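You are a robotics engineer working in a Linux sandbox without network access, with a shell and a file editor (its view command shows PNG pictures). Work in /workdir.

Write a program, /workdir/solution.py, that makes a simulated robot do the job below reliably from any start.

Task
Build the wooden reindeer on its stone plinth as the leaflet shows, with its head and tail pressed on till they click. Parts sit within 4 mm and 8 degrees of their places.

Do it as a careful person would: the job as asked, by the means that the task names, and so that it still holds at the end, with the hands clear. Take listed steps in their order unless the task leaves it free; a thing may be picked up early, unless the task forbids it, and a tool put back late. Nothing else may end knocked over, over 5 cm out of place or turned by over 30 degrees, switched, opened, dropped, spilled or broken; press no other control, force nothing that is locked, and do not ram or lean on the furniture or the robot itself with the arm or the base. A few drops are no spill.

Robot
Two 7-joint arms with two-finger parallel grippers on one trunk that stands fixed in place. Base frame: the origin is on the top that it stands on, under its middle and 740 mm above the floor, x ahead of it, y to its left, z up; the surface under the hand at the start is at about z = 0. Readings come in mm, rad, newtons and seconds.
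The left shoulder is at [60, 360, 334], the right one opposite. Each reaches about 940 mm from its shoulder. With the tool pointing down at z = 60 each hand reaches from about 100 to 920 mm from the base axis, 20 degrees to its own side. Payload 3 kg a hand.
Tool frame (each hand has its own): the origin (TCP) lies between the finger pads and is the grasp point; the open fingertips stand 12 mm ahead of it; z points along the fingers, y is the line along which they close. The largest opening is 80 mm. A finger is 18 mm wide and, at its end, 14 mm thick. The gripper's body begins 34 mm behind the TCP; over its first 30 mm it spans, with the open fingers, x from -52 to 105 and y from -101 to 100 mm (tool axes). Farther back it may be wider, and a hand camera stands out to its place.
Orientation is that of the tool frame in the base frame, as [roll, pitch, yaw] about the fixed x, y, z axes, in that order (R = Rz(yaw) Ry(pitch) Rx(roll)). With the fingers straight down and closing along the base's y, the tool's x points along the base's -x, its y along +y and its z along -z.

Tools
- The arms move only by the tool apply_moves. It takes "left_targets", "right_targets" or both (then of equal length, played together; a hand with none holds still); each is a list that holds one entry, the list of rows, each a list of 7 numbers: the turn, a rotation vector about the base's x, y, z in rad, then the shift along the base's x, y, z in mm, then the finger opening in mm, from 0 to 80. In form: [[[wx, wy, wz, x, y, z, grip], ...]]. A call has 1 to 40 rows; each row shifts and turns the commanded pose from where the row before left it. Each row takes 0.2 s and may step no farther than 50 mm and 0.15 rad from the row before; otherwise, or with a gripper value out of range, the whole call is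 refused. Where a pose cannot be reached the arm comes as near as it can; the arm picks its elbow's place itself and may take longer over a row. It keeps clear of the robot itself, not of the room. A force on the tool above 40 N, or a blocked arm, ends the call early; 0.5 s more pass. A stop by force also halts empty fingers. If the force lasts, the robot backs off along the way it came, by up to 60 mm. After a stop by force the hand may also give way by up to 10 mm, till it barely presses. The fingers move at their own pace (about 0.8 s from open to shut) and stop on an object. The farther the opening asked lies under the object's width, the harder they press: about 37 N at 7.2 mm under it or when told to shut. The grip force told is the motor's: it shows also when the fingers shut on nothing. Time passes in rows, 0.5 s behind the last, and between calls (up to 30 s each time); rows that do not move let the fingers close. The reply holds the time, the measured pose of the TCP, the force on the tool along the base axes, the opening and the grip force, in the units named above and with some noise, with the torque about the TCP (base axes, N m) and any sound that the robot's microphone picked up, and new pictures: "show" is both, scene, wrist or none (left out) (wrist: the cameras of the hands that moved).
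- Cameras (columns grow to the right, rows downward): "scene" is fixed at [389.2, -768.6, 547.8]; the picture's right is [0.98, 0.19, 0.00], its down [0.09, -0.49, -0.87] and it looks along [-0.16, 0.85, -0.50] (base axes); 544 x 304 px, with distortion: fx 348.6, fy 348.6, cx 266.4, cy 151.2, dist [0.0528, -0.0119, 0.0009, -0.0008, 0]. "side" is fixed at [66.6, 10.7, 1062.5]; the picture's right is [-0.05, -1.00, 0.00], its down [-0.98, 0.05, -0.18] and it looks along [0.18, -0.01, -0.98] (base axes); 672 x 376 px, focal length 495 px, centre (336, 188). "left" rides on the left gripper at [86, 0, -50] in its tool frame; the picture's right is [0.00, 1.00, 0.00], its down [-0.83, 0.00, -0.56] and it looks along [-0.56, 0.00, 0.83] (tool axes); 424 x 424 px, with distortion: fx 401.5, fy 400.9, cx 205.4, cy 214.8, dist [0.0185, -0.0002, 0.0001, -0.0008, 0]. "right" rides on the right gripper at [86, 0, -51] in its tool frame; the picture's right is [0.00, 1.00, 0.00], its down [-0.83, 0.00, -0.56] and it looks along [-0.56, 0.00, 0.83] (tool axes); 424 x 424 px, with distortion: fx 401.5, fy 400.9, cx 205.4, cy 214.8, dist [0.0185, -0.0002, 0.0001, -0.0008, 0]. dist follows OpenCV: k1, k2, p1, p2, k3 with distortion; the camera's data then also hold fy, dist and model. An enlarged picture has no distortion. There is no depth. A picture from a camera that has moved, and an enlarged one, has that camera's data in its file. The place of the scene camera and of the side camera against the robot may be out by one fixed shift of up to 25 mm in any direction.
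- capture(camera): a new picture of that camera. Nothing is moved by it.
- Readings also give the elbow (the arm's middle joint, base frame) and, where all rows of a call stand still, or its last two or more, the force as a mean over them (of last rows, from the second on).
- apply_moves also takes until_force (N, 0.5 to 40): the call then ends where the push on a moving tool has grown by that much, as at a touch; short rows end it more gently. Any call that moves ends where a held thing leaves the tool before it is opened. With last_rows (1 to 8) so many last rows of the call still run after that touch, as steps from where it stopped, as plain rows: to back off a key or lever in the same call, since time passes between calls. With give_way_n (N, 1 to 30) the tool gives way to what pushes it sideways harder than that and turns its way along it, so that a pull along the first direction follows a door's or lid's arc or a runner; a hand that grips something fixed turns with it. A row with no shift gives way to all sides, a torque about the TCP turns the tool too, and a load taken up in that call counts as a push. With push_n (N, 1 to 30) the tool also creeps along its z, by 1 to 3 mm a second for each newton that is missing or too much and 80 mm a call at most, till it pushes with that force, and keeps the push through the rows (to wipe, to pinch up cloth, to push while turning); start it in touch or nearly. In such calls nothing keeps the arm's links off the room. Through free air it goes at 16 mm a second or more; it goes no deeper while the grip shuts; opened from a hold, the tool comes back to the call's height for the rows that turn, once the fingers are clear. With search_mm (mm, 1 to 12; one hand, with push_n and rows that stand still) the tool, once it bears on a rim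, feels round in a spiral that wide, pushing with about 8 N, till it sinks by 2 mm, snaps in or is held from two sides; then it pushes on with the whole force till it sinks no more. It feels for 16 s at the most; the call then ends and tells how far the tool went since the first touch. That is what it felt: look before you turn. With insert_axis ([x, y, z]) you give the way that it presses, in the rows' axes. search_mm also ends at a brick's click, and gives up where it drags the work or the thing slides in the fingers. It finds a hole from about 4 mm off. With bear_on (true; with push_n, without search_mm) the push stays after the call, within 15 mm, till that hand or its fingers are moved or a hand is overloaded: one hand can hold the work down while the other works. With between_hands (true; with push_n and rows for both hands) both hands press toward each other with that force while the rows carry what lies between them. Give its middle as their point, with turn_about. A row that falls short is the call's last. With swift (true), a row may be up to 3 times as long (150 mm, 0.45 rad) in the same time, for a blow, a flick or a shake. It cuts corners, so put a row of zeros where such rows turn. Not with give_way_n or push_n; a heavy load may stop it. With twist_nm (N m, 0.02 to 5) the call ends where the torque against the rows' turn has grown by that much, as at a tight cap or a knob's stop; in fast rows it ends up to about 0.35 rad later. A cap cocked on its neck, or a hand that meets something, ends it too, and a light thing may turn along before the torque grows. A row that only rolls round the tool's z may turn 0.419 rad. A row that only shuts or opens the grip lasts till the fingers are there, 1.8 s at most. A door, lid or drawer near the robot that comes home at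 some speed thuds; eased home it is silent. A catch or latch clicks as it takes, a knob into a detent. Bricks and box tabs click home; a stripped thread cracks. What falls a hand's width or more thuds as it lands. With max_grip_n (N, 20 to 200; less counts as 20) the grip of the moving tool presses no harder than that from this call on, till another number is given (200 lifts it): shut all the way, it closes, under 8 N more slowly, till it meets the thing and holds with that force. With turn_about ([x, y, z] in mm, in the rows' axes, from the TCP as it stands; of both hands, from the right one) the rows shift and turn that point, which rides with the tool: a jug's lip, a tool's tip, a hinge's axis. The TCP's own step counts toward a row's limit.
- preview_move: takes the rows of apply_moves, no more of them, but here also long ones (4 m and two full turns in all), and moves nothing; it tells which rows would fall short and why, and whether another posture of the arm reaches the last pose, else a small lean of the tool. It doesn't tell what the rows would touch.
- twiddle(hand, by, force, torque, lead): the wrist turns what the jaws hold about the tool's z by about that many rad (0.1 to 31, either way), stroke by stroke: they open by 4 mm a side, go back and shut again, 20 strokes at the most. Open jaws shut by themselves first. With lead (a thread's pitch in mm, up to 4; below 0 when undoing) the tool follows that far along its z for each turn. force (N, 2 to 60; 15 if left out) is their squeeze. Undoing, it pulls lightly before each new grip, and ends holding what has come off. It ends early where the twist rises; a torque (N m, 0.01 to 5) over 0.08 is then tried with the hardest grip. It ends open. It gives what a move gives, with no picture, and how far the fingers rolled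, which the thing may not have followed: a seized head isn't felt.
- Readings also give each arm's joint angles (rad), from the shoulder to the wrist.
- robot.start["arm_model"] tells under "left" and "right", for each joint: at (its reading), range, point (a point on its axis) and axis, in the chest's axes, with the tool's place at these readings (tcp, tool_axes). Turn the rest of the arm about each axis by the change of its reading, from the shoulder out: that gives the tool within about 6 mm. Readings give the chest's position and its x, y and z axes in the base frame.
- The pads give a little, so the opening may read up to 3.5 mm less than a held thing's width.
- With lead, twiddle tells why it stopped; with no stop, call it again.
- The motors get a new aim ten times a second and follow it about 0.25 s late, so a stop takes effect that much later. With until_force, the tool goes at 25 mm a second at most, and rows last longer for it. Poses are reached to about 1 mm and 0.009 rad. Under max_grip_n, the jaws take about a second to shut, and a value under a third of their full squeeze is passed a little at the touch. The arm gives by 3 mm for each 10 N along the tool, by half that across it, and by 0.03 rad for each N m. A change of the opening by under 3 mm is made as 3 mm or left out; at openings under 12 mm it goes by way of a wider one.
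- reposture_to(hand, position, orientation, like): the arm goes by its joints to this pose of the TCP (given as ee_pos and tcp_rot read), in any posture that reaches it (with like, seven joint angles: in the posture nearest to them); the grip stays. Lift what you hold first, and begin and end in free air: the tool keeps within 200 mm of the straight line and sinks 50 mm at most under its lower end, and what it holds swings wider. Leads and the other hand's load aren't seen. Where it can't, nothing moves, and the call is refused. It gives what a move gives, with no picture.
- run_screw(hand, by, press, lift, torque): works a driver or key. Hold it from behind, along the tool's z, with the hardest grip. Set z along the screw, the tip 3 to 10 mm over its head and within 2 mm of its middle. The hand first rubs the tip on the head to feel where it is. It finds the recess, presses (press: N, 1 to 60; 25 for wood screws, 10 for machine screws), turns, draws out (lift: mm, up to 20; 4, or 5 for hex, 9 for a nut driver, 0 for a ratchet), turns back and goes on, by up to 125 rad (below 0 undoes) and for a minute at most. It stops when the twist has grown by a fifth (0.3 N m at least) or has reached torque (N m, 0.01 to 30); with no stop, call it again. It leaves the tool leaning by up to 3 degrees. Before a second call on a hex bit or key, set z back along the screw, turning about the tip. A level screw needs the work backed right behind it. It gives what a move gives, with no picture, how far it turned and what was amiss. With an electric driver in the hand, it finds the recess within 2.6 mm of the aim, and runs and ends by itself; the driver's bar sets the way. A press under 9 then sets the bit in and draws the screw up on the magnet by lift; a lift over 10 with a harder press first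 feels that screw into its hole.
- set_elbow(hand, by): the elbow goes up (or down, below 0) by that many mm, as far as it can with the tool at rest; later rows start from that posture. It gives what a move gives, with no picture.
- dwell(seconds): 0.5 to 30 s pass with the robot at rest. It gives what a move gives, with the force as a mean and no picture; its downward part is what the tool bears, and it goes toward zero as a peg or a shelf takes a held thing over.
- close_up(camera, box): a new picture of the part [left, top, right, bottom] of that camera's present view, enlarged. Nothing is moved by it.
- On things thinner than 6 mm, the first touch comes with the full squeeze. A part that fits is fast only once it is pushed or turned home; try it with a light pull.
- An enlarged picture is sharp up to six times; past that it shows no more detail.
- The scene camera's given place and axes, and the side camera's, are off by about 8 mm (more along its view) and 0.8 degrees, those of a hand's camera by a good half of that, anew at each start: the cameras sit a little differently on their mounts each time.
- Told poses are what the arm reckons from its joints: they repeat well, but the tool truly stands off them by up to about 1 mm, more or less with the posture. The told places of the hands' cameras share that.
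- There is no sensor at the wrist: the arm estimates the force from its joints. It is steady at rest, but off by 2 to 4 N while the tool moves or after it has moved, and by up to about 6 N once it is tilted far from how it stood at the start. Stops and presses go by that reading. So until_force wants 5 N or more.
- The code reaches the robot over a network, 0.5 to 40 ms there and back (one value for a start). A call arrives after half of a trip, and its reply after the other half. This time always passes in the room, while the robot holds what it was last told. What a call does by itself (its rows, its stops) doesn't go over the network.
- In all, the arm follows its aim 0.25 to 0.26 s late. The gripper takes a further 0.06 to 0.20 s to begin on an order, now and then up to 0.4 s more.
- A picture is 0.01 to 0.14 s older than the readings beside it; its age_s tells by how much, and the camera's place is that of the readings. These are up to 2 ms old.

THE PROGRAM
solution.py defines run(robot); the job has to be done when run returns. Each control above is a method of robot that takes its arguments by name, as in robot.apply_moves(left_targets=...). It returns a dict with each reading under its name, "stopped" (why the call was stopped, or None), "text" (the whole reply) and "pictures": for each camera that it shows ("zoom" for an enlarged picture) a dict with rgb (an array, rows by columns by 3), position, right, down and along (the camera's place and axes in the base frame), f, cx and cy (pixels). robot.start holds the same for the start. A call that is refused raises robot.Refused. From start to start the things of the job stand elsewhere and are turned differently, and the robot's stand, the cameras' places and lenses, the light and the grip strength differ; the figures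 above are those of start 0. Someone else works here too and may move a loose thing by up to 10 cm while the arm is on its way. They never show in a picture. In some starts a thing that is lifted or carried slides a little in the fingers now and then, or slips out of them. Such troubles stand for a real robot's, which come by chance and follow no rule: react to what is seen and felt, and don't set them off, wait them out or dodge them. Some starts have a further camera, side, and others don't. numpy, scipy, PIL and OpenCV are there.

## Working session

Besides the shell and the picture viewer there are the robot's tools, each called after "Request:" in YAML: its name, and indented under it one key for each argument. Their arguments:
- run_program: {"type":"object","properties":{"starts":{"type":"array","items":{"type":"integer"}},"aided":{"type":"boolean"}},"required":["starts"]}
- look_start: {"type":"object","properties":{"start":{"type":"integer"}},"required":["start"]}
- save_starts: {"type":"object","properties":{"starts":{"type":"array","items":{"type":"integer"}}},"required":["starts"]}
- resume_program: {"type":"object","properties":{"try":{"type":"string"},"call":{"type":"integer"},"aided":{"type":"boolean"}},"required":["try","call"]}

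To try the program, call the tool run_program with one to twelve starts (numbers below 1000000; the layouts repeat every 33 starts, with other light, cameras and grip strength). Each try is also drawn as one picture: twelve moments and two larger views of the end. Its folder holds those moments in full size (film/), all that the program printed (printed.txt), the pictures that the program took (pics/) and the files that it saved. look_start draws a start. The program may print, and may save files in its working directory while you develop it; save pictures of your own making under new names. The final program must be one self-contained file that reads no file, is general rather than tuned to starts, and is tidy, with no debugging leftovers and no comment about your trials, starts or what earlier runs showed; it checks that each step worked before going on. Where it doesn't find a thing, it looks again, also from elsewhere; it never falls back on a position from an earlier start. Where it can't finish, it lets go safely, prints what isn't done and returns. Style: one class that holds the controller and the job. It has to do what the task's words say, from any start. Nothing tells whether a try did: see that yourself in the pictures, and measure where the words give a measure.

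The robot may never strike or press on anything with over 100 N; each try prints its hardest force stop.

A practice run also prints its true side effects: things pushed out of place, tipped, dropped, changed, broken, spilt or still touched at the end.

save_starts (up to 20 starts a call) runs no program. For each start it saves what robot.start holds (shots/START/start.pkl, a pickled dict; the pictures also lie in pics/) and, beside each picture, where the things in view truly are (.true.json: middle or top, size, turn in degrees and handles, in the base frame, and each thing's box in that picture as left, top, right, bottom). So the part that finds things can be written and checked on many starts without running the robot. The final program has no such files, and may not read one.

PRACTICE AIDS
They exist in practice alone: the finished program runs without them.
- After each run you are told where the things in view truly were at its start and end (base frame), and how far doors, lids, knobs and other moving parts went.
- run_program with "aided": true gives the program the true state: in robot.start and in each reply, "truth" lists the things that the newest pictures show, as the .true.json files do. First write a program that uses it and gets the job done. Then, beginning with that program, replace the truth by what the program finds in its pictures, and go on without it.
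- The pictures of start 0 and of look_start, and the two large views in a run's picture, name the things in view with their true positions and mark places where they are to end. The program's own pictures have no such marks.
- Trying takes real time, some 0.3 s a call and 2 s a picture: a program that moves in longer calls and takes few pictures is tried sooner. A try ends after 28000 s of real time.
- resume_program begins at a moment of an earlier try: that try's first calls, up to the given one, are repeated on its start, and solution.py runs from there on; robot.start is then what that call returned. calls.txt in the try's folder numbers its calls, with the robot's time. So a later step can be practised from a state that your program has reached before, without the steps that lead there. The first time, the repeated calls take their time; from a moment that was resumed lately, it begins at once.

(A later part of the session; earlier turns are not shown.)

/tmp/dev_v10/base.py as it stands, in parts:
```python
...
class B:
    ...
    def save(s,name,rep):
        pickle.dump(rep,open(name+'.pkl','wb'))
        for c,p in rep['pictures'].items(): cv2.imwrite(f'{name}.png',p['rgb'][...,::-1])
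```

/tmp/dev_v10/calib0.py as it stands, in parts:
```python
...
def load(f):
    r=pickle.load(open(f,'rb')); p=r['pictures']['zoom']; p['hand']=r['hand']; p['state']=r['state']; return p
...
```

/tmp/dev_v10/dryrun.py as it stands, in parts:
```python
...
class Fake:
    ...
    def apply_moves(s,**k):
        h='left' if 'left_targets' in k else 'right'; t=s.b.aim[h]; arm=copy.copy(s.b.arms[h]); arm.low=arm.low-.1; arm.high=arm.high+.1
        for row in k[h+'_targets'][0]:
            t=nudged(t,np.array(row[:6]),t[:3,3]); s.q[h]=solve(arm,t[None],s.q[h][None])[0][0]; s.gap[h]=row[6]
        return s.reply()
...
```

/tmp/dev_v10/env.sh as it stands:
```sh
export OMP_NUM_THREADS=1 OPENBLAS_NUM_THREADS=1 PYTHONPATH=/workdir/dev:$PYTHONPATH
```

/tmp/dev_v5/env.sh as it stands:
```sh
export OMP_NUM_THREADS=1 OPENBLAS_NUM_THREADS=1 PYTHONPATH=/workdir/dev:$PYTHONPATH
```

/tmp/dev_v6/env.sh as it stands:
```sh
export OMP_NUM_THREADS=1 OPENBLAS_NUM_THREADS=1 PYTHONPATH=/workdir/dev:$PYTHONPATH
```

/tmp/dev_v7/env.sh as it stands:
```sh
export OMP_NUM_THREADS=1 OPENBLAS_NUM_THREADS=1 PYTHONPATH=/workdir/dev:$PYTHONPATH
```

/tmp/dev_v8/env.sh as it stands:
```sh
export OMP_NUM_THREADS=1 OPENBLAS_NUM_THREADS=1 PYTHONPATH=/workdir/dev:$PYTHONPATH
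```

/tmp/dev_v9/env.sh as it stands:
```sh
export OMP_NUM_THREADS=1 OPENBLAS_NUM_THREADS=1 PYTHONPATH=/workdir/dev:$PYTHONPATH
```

View /workdir/runs/032_start525/film.png

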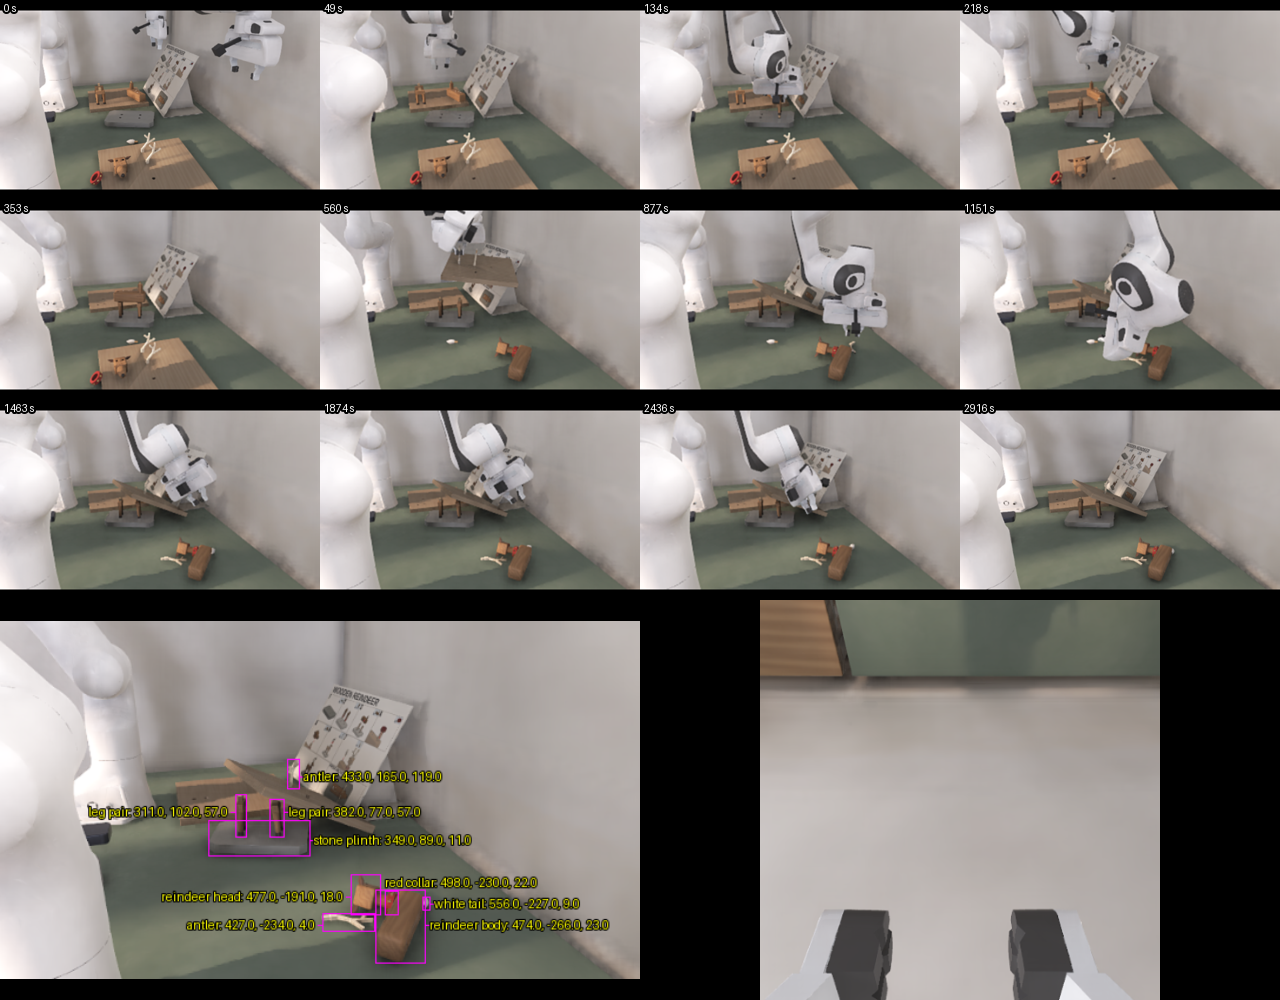

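```bash
cd /workdir; cat runs/032_start525/printed.txt; sed -n '290,520p' runs/032_start525/calls.txt | awk '{printf "%s:%d%s ", $1,$2,substr($4,1,1)} END {print ""}'; ls runs/032_start525/pics | grep zoom.png | sed 's/_zoom.png//' | sort -n | tr '\n' ' ' | cut -c1-1100
```

```text
Not finished: the antler could not be fitted. Still to be fitted: antler, antler, tail.
290:469c 291:473r 292:474r 293:476r 294:477r 295:478r 296:478c 297:483a 298:483c 299:483c 300:484a 301:485a 302:486a 303:487a 304:488a 305:490a 306:491a 307:492a 308:493a 309:494a 310:495a 311:496a 312:496a 313:497a 314:498a 315:500a 316:500c 317:500c 318:503r 319:506r 320:507r 321:509r 322:510r 323:512r 324:512c 325:516r 326:516c 327:531r 328:532a 329:534r 330:536r 331:536p 332:538a 333:538c 334:538p 335:540a 336:541a 337:542a 338:543a 339:544a 340:546a 341:548a 342:550r 343:550p 344:553r 345:555r 346:555c 347:558r 348:558c 349:560r 350:561r 351:561c 352:564r 353:565r 354:566r 355:566p 356:569r 357:571r 358:571c 359:573r 360:573c 361:576r 362:578r 363:580r 364:580c 365:582a 366:582c 367:582c 368:585a 369:585c 370:585c 371:588r 372:591r 373:591c 374:594a 375:594c 376:594c 377:601r 378:603r 379:603c 380:607a 381:607c 382:607c 383:612r 384:612c 385:616a 386:616c 387:616c 388:621r 389:622r 390:622c 391:627a 392:629r 393:631r 394:633r 395:635r 396:637r 397:639a 398:643a 399:644a 400:646a 401:649r 402:651r 403:653r 404:653c 405:656r 406:656c 407:669r 408:669c 409:670r 410:670c 411:672r 412:672c 413:673r 414:673c 415:675r 416:677r 417:679r 418:679c 419:680r 420:680c 421:682r 422:682c 423:684r 424:684c 425:685r 426:707a 427:709r 428:709p 429:712a 430:712c 431:712p 432:714a 433:715a 434:717a 435:717a 436:719a 437:721a 438:724r 439:728r 440:728p 441:730r 442:732r 443:732c 444:734a 445:734c 446:734c 447:737a 448:737c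 449:737c 450:740r 451:742r 452:743r 453:743c 454:747a 455:747c 456:747c 457:750a 458:750c 459:750c 460:753r 461:755r 462:756r 463:756c 464:760a 465:760c 466:760c 467:766r 468:767r 469:769r 470:771r 471:772r 472:772c 473:776a 474:776c 475:776c 476:779a 477:779c 478:779c 479:782r 480:784r 481:784c 482:789a 483:790a 484:791a 485:792a 486:792c 487:792c 488:794a 489:796r 490:797r 491:799r 492:801r 493:803r 494:805a 495:810a 496:811a 497:813a 498:815r 499:817r 500:820r 501:822r 502:822c 503:825r 504:827r 505:827c 506:829a 507:832r 508:834r 509:836r 510:836p 511:840a 512:840c 513:840p 514:842a 515:843a 516:845r 517:847r 518:847c 519:849r 520:851r 
007 009 012 014 018 020 022 025 029 031 034 037 041 045 048 050 055 057 064 080 082 083 085 086 091 094 095 103 104 109 111 117 131 133 134 136 137 141 144 145 151 152 155 159 166 169 171 174 176 178 180 183 185 187 190 198 211 213 214 216 217 219 226 227 233 234 241 244 252 265 267 268 270 271 277 280 281 289 290 294 297 300 303 311 323 325 326 328 329 335 337 338 356 357 364 366 374 387 389 393 400 402 406 408 409 411 412 416 418 419 422 424 425 427 429 430 434 448 451 453 455 457 459 463 465 467 469 476 489 491 492 494 495 499 502 503 505 506 510 512 513 519 521 522 524 525 528 534 535 550 553 561 567 570 577 593 596 598 600 602 604 608 610 612 614 617 620 630 633 636 640 650 653 656 659 666 682 685 689 691 698 719 722 725 728 735 751 754 757 759 766 782 785 788 790 797 813 816 819 821 827 845 848 851 854 861 877 880 883 885 892 909 912 915 917 924 941 944 947 949 956 972 975 978 981 988 1004 1007 1010 1012 1018 1036 1039 1042 1044 1050 1066 1070 1073 1075 1081 1098 1101 1105 1107 1113 1129 1132 1135 1137 1144 1160 1163 1166 1168 1174 1190 1193 1197 1199 1205 
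```

```bash
cd /workdir && . dev/env.sh && rm -f /tmp/m.png; ls runs/032_start525/film; python - <<'E'
import cv2, numpy as np, json, glob
names=[356,357,364,366,374,387,389,393]
ims=[]
for n in names:
    im=cv2.imread(f'/workdir/runs/032_start525/pics/{n:03d}_zoom.png')
    im=cv2.resize(im,(380,380)); cv2.putText(im,str(n),(5,20),0,0.7,(0,255,255),2); ims.append(im)
top=np.vstack([np.hstack(ims[i:i+4]) for i in range(0,8,4)])
fs=sorted(glob.glob('/workdir/runs/032_start525/film/*'))
low=np.hstack([cv2.resize(cv2.imread(f),(760,425)) for f in fs[4:6]])
cv2.imwrite('/tmp/m.png',np.vstack([top,low]))
E
sed -n '331,347p' runs/032_start525/calls.txt | tr '\n' ';'
```

```text
00_0s.png
01_49s.png
02_134s.png
03_218s.png
04_353s.png
05_560s.png
06_877s.png
07_1151s.png
08_1463s.png
09_1874s.png
10_2436s.png
11_2916s.png
331 536.9 s preview_move;332 538.4 s apply_moves;333 538.4 s close_up;334 538.5 s preview_move;335 540.6 s apply_moves;336 541.5 s apply_moves;337 542.4 s apply_moves;338 543.5 s apply_moves;339 544.6 s apply_moves;340 546.3 s apply_moves;341 548.5 s apply_moves;342 550.7 s reposture_to;343 550.7 s preview_move;344 553.8 s reposture_to;345 555.5 s reposture_to;346 555.5 s close_up;347 558.1 s reposture_to;
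```

View /tmp/m.png

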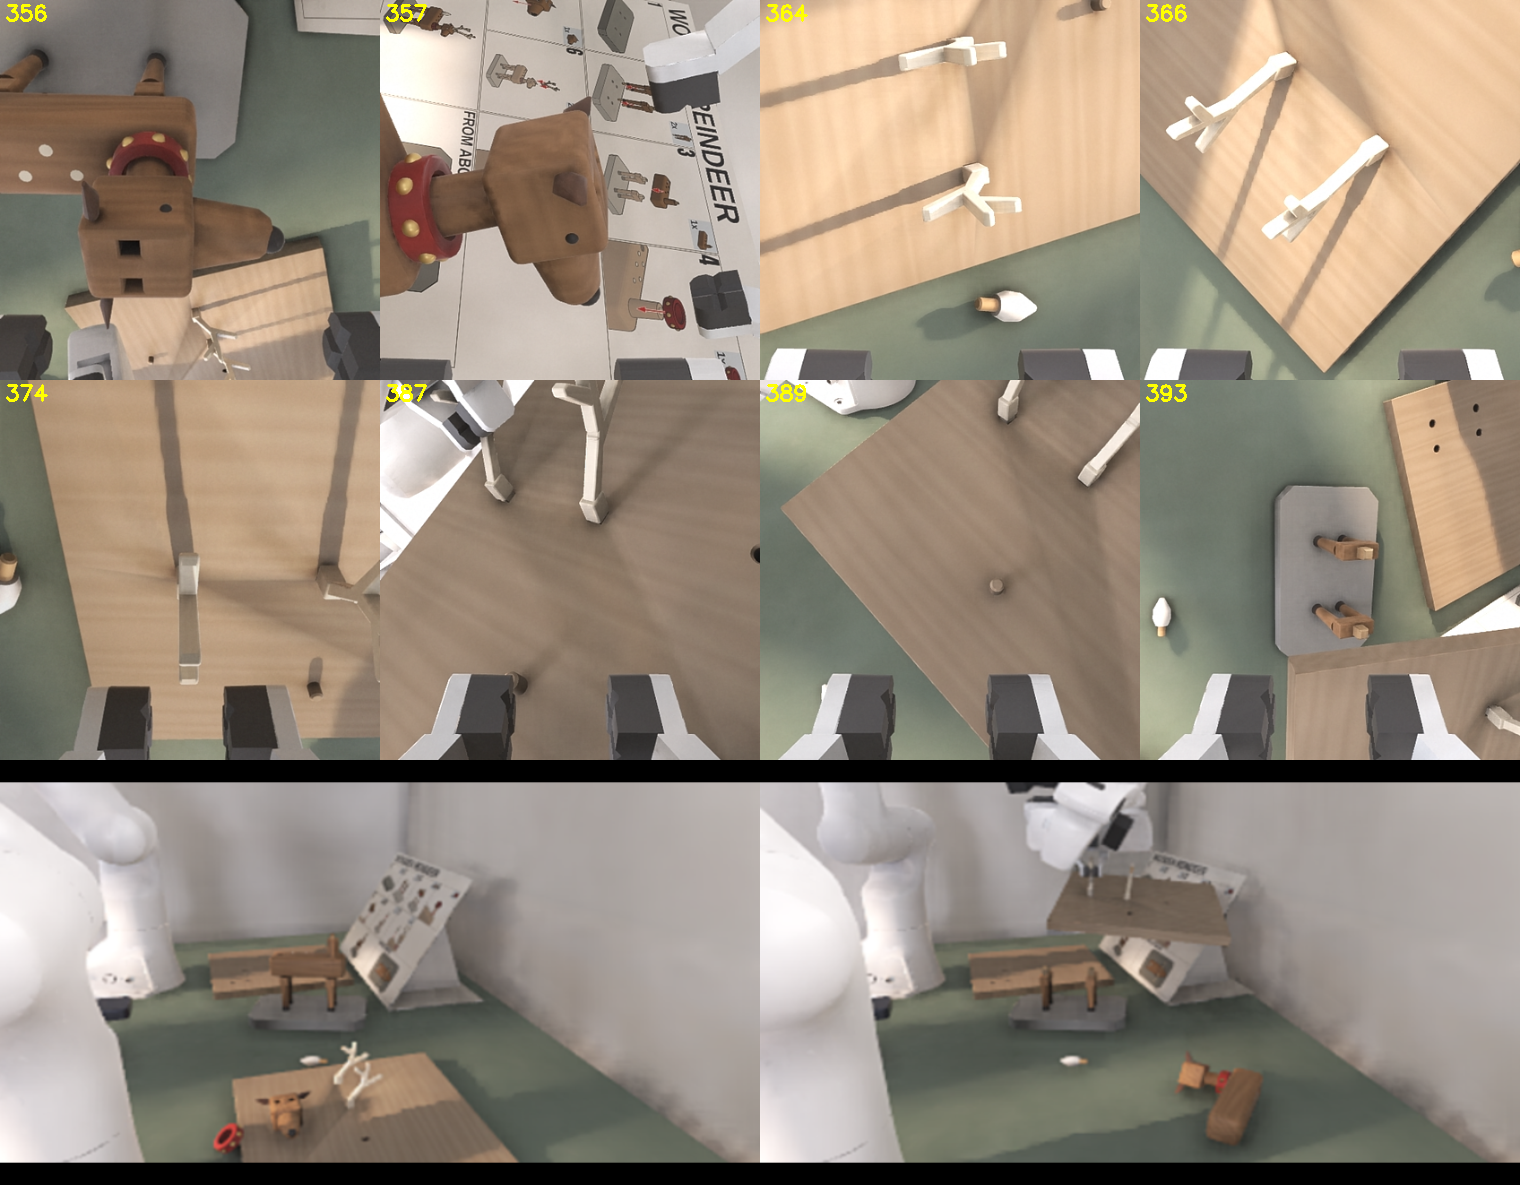

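```bash
cd /workdir && cp solution.py /tmp/solution_v10.py && cat > solution.py <<'E'
import numpy as np
def show(tag, s):
    print(tag, s['right_ee_pos'], s['right_tcp_rot'], 'F', s['right_contact_force'], 'T', s['right_wrist_torque'], s['right_finger_gap'], s['right_grip_force'], s.get('heard'), s['stopped'])
def run(robot):
    show('start', robot.start)
    def mv(tag, d, n, g=0.0, still=0, **k):
        s = robot.apply_moves(right_targets=[[[0, 0, 0, *[float(x) / n for x in d], g]] * n + [[0, 0, 0, 0, 0, 0, g]] * still], **k); show(tag, s); return s
    robot.close_up(camera='right', box=[106, 150, 318, 362])
    mv('shut', [0, 0, 0], 1)
    robot.close_up(camera='right', box=[106, 150, 318, 362])
    mv('lift16', [0, 0, 16.2], 6)
    robot.close_up(camera='right', box=[106, 150, 318, 362])
    mv('lift44', [0, 0, 43.8], 5)
    robot.close_up(camera='right', box=[106, 150, 318, 362])
    mv('rest', [0, 0, 0], 3)
E
```

```text
(no output)
```

Request:
resume_program:
  try: "032_start525"
  call: 338

```text
start 525: the program ran to its end; ended at 550 s after 8 calls; force stops 0; side effects: none; picture: runs/033_start525/film.png
truly, at the start (base frame, mm): stone plinth middle [349.0, 88.0, 11.0], turned 161.0 degrees; leg pair middle [241.0, 271.0, 53.0], turned -89.0 degrees; leg pair middle [240.0, 341.0, 53.0], turned -89.0 degrees; reindeer body middle [418.0, 304.0, 60.0], turned 109.0 degrees; red collar middle [190.0, -259.0, 16.0], turned -158.0 degrees; antler middle [356.0, -178.0, 44.0], turned -90.0 degrees; antler middle [357.0, -238.0, 44.0], turned -90.0 degrees; reindeer head middle [258.0, -265.0, 34.0], turned -90.0 degrees; white tail middle [321.0, -93.0, 8.0], turned 156.0 degrees; reindeer leaflet middle [591.0, 283.0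, 133.0], turned -91.0 degrees; first reindeer parts board middle [324.0, 357.0, 9.0], turned -89.0 degrees; second reindeer parts board middle [343.0, -263.0, 13.0], turned -90.0 degrees
truly, at the end (base frame, mm): stone plinth middle [349.0, 88.0, 11.0], turned 161.0 degrees; leg pair middle [311.0, 102.0, 57.0], turned 161.0 degrees; leg pair middle [386.0, 75.0, 57.0], turned 161.0 degrees; reindeer body middle [349.0, 88.0, 134.0], turned -19.0 degrees; red collar middle [390.0, 74.0, 138.0], turned 147.0 degrees; antler middle [356.0, -178.0, 44.0], turned -90.0 degrees; antler middle [357.0, -238.0, 44.0], turned -90.0 degrees; reindeer head middle [405.0, 68.0, 180.0], turned -19.0 degrees; white tail middle [321.0, -93.0, 8.0], turned 156.0 degrees; second reindeer parts board middle [343.0, -263.0, 13.0], turned -90.0 degrees
start [462.2, -359.0, 570.5] [-3.138, 0.243, 3.141] F [2.1, 0.2, -4.0] T [-0.12, 0.03, 0.02] 24.1 0.1 None None
shut [461.5, -360.1, 570.5] [-3.138, 0.243, 3.141] F [1.6, 0.5, -4.3] T [-0.12, 0.0, 0.02] 0.0 30.6 None None
lift16 [461.3, -360.2, 587.2] [-3.138, 0.243, 3.141] F [1.4, 0.6, -1.5] T [-0.15, 0.07, 0.02] 0.0 30.9 None None
lift44 [461.5, -360.2, 630.8] [-3.138, 0.241, 3.141] F [1.9, -1.3, -1.4] T [0.03, 0.11, 0.13] 0.0 31.1 None None
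rest [461.5, -360.1, 630.8] [-3.138, 0.243, 3.141] F [2.0, -1.1, -1.4] T [0.02, 0.12, 0.13] 0.0 31.3 None None
```

```bash
cd /workdir && sed -i 's/right/left/g' solution.py
```

```text
(no output)
```

Request:
resume_program:
  try: "032_start525"
  call: 338

```text
start 525: the program ran to its end; ended at 550 s after 8 calls; force stops 0; side effects: deer antler0 is still touched; picture: runs/034_start525/film.png
truly, at the start (base frame, mm): stone plinth middle [349.0, 88.0, 11.0], turned 161.0 degrees; leg pair middle [241.0, 271.0, 53.0], turned -89.0 degrees; leg pair middle [240.0, 341.0, 53.0], turned -89.0 degrees; reindeer body middle [418.0, 304.0, 60.0], turned 109.0 degrees; red collar middle [190.0, -259.0, 16.0], turned -158.0 degrees; antler middle [356.0, -178.0, 44.0], turned -90.0 degrees; antler middle [357.0, -238.0, 44.0], turned -90.0 degrees; reindeer head middle [258.0, -265.0, 34.0], turned -90.0 degrees; white tail middle [321.0, -93.0, 8.0], turned 156.0 degrees; reindeer leaflet middle [591.0, 283.0, 133.0], turned -91.0 degrees; first reindeer parts board middle [324.0, 357.0, 9.0], turned -89.0 degrees; second reindeer parts board middle [343.0, -263.0, 13.0], turned -90.0 degrees
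truly, at the end (base frame, mm): stone plinth middle [349.0, 88.0, 11.0], turned 161.0 degrees; leg pair middle [311.0, 102.0, 57.0], turned 161.0 degrees; leg pair middle [386.0, 75.0, 57.0], turned 161.0 degrees; reindeer body middle [349.0, 88.0, 134.0], turned -19.0 degrees; red collar middle [390.0, 74.0, 138.0], turned 147.0 degrees; antler middle [356.0, -176.0, 104.0], turned -88.0 degrees; antler middle [359.0, -238.0, 98.0], turned -89.0 degrees; reindeer head middle [405.0, 68.0, 180.0], turned -19.0 degrees; white tail middle [321.0, -93.0, 8.0], turned 156.0 degrees; second reindeer parts board middle [344.0, -261.0, 65.0], turned -89.0 degrees
start [354.3, -176.7, 59.2] [3.128, 0.054, 0.025] F [2.3, -0.5, 0.6] T [0.13, 0.57, -0.31] 18.0 0.1 None None
shut [353.9, -176.6, 59.3] [3.134, 0.051, 0.028] F [-0.6, -0.9, 0.5] T [0.24, 0.44, -0.39] 5.8 40.1 None None
lift16 [354.1, -176.6, 75.2] [3.142, 0.053, 0.03] F [1.0, -0.7, -7.2] T [0.72, 0.22, -0.29] 5.8 39.9 None None
lift44 [354.0, -176.2, 119.2] [3.133, 0.054, 0.029] F [1.1, -0.9, -7.8] T [0.82, 0.19, -0.24] 5.8 40.1 None None
rest [354.1, -176.5, 119.2] [3.133, 0.054, 0.028] F [1.1, -0.9, -7.6] T [0.83, 0.2, -0.24] 6.1 40.0 None None
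```

```bash
cd /workdir && . dev/env.sh && cp /tmp/solution_v10.py solution.py && cat > /tmp/lifts.py <<'E'
import pickle,numpy as np,glob,sys
np.set_printoptions(suppress=True,precision=1,linewidth=150)
R=[]
for d in sorted(sum([glob.glob('/workdir/runs/%s*/log.pkl'%p) for p in sys.argv[1:]],[])):
    log=pickle.load(open(d,'rb'))
    for i,(n,k,r) in enumerate(log[:-2]):
        if n=='apply_moves' and not isinstance(r,str):
            h='left' if 'left_targets' in k else 'right'
            rows=np.array(k[h+'_targets'])[0]
            if abs(rows[:,5].sum()-16.2)<.01 and log[i+1][0]=='apply_moves' and not r['stopped']:
                p,a,b,c=[log[j][2] for j in (i-2,i-1,i,i+1)]
                F=lambda s:np.array(s[h+'_contact_force']); T=lambda s:np.array(s[h+'_wrist_torque'])
                R.append((a[h+'_finger_gap'],a[h+'_ee_pos'][2],*(F(a)-F(p)),*(F(b)-F(a)),*(F(c)-F(a)),np.linalg.norm((T(b)-T(a))[:2]),np.linalg.norm((T(c)-T(a))[:2]),F(a)[2],F(c)[2],(F(b)-F(p))[2],(F(c)-F(p))[2]))
    del log
R=np.array(R); np.save('/tmp/lifts.npy',R); print(len(R))
for name,m in (('antler',R[:,0]<8),('leg/tail',(R[:,0]>=8)&(R[:,0]<20)),('body',(R[:,0]>39)&(R[:,0]<42.6)),('rest',(R[:,0]>=20)&~((R[:,0]>39)&(R[:,0]<42.6)))):
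    print(name,m.sum())
    for j,t in ((4,'shut dFz'),(7,'dFz16'),(10,'dFz60'),(15,'dFz16 open'),(16,'dFz60 open'),(11,'dT16'),(12,'dT60'),(14,'Fz60')):
        print('   %-11s'%t,np.percentile(R[m,j],[0,2,10,50,90,100]).round(2).tolist())
E
ls runs/*/log.pkl | wc -l; timeout 550 python /tmp/lifts.py 01 02 03
```

```text
66
465
antler 110
   shut dFz    [-2.0, -1.18, -0.3, 0.2, 0.81, 3.0]
   dFz16       [-4.1, -3.96, -2.83, -1.25, 0.2, 1.2]
   dFz60       [-4.1, -3.45, -2.8, -1.4, 0.01, 1.7]
   dFz16 open  [-4.5, -3.38, -2.8, -1.1, 0.31, 1.5]
   dFz60 open  [-4.5, -3.15, -2.51, -1.2, 0.32, 2.1]
   dT16        [0.02, 0.02, 0.06, 0.17, 0.28, 0.38]
   dT60        [0.03, 0.03, 0.09, 0.18, 0.32, 0.66]
   Fz60        [-3.9, -3.68, -2.8, -0.8, 0.8, 2.8]
leg/tail 143
   shut dFz    [-2.7, -1.22, -0.5, 0.1, 0.58, 3.1]
   dFz16       [-6.4, -4.51, -3.18, -1.3, 0.08, 2.1]
   dFz60       [-7.5, -4.62, -3.2, -1.3, 0.1, 1.7]
   dFz16 open  [-5.7, -4.7, -3.1, -1.3, 0.18, 2.6]
   dFz60 open  [-5.9, -4.11, -2.88, -1.4, 0.0, 1.6]
   dT16        [0.01, 0.03, 0.05, 0.16, 0.28, 0.43]
   dT60        [0.01, 0.04, 0.06, 0.17, 0.33, 0.48]
   Fz60        [-4.4, -3.82, -2.8, -0.8, 0.8, 2.9]
body 63
   shut dFz    [-1.3, -1.05, -0.7, 0.1, 2.0, 3.5]
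   dFz16       [-5.6, -5.4, -4.58, -2.5, -1.0, 0.1]
   dFz60       [-5.7, -5.25, -4.78, -2.4, -0.7, -0.2]
   dFz16 open  [-4.6, -4.45, -3.68, -2.2, -0.9, 1.3]
   dFz60 open  [-5.1, -5.0, -3.88, -2.1, -0.7, 1.3]
   dT16        [0.03, 0.05, 0.08, 0.18, 0.34, 0.42]
   dT60        [0.04, 0.04, 0.05, 0.18, 0.35, 0.55]
   Fz60        [-4.5, -4.15, -3.18, -1.9, 0.16, 1.5]
rest 149
   shut dFz    [-2.7, -1.5, -0.62, 0.0, 0.52, 2.2]
   dFz16       [-4.7, -4.12, -2.62, -1.2, 0.4, 2.4]
   dFz60       [-4.5, -3.92, -2.82, -1.1, 0.4, 2.6]
   dFz16 open  [-4.7, -3.91, -2.6, -1.3, 0.42, 3.3]
   dFz60 open  [-4.3, -3.91, -2.92, -1.2, 0.32, 2.5]
   dT16        [0.01, 0.04, 0.06, 0.15, 0.3, 0.5]
   dT60        [0.02, 0.04, 0.06, 0.16, 0.32, 0.47]
   Fz60        [-4.6, -3.41, -2.7, -1.0, 0.82, 4.1]
```

```bash
cd /workdir && sed -n '/^def pegged/,/^def course/p' dev/b2_find.py; cat > solution.py <<'E'
import numpy as np
def show(tag, s):
    print('%-8s' % tag, s['left_ee_pos'], 'F', s['left_contact_force'], 'T', s['left_wrist_torque'], s['left_finger_gap'], s.get('heard') or '', s['stopped'] or '')
def run(robot):
    def mv(tag, d, n, g=0.0, w=(0, 0, 0), **k):
        s = robot.apply_moves(left_targets=[[[*[float(x) / n for x in w], *[float(x) / n for x in d], g]] * n], **k); show(tag, s); return s
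    mv('shut', [0, 0, 0], 1)
    mv('lift16', [0, 0, 16.2], 6)
    mv('back', [0, 0, -16.2], 6)
    mv('open', [0, 0, 0], 1, 18.)
    mv('up45', [0, 0, 60], 8, 18.)
    mv('down', [0, 0, -15], 4, 18.)
    mv('tare3', [0, 0, 3], 1, 18.)
    mv('tare6', [0, 0, 3], 1, 18.)
    mv('down', [0, 0, -6], 2, 18.)
    mv('tare6', [0, 0, 6], 2, 18.)
    mv('down', [0, 0, -51], 9, 18.)
    mv('shut', [0, 0, 0], 1)
    mv('lift16', [0, 0, 16.2], 6)
    mv('lift44', [0, 0, 43.8], 5)
E
```

```text
def pegged(thing):
    """Whether a part stands with its pegs in a board."""
    return angle(thing.pose[:3, 2], Z) < 10 and lowest(thing) < BOARD_TOP - 5 < thing.pose[2, 3]


def course(tools, rises):
```

Request:
resume_program:
  try: "032_start525"
  call: 338

```text
start 525: the program ran to its end; ended at 562 s after 14 calls; force stops 0; side effects: deer antler0 is still touched; picture: runs/035_start525/film.png
truly, at the start (base frame, mm): stone plinth middle [349.0, 88.0, 11.0], turned 161.0 degrees; leg pair middle [241.0, 271.0, 53.0], turned -89.0 degrees; leg pair middle [240.0, 341.0, 53.0], turned -89.0 degrees; reindeer body middle [418.0, 304.0, 60.0], turned 109.0 degrees; red collar middle [190.0, -259.0, 16.0], turned -158.0 degrees; antler middle [356.0, -178.0, 44.0], turned -90.0 degrees; antler middle [357.0, -238.0, 44.0], turned -90.0 degrees; reindeer head middle [258.0, -265.0, 34.0], turned -90.0 degrees; white tail middle [321.0, -93.0, 8.0], turned 156.0 degrees; reindeer leaflet middle [591.0, 283.0, 133.0], turned -91.0 degrees; first reindeer parts board middle [324.0, 357.0, 9.0], turned -89.0 degrees; second reindeer parts board middle [343.0, -263.0, 13.0], turned -90.0 degrees
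truly, at the end (base frame, mm): stone plinth middle [349.0, 88.0, 11.0], turned 161.0 degrees; leg pair middle [311.0, 102.0, 57.0], turned 161.0 degrees; leg pair middle [386.0, 75.0, 57.0], turned 161.0 degrees; reindeer body middle [349.0, 88.0, 134.0], turned -19.0 degrees; red collar middle [390.0, 74.0, 138.0], turned 147.0 degrees; antler middle [356.0, -176.0, 105.0], turned -88.0 degrees; antler middle [359.0, -238.0, 45.0], turned -88.0 degrees; reindeer head middle [405.0, 68.0, 180.0], turned -19.0 degrees; white tail middle [321.0, -93.0, 8.0], turned 156.0 degrees; second reindeer parts board middle [345.0, -262.0, 13.0], turned -88.0 degrees
shut     [353.9, -176.6, 59.3] F [-0.6, -0.9, 0.5] T [0.23, 0.43, -0.38] 5.8  
lift16   [354.1, -175.4, 74.2] F [0.5, -0.1, -6.3] T [0.64, 0.08, -0.37] 5.8  
back     [354.5, -176.4, 59.5] F [1.3, -0.8, 1.7] T [0.09, 0.29, -0.17] 5.8  
open     [354.2, -176.4, 58.9] F [2.0, -1.6, 0.6] T [0.21, 0.28, -0.24] 18.0  
up45     [353.3, -176.4, 118.7] F [2.4, 1.7, -1.2] T [-0.08, 0.27, -0.32] 18.0  
down     [354.0, -176.4, 103.8] F [1.1, 1.7, 1.8] T [0.05, 0.23, -0.16] 18.0  
tare3    [354.2, -176.3, 106.4] F [-0.4, 0.3, 1.1] T [0.21, 0.04, -0.13] 18.0  
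tare6    [354.0, -176.4, 109.4] F [0.7, 0.2, 0.3] T [0.22, 0.2, -0.18] 18.0  
down     [354.1, -176.5, 103.8] F [2.5, -0.1, -0.4] T [0.07, 0.38, -0.4] 18.0  
tare6    [353.9, -176.5, 110.0] F [1.6, -0.9, 0.4] T [0.13, 0.29, -0.37] 18.0  
down     [354.4, -176.2, 58.0] F [1.3, -0.5, 1.3] T [0.0, 0.32, -0.13] 18.0  
shut     [354.4, -176.2, 58.1] F [2.2, -0.1, 0.9] T [-0.05, 0.42, -0.14] 5.8  
lift16   [353.9, -176.4, 74.7] F [1.2, 0.4, 1.5] T [-0.16, 0.28, -0.24] 5.8  
lift44   [354.0, -176.2, 118.5] F [2.4, 0.2, -0.8] T [-0.01, 0.33, -0.19] 5.8
```

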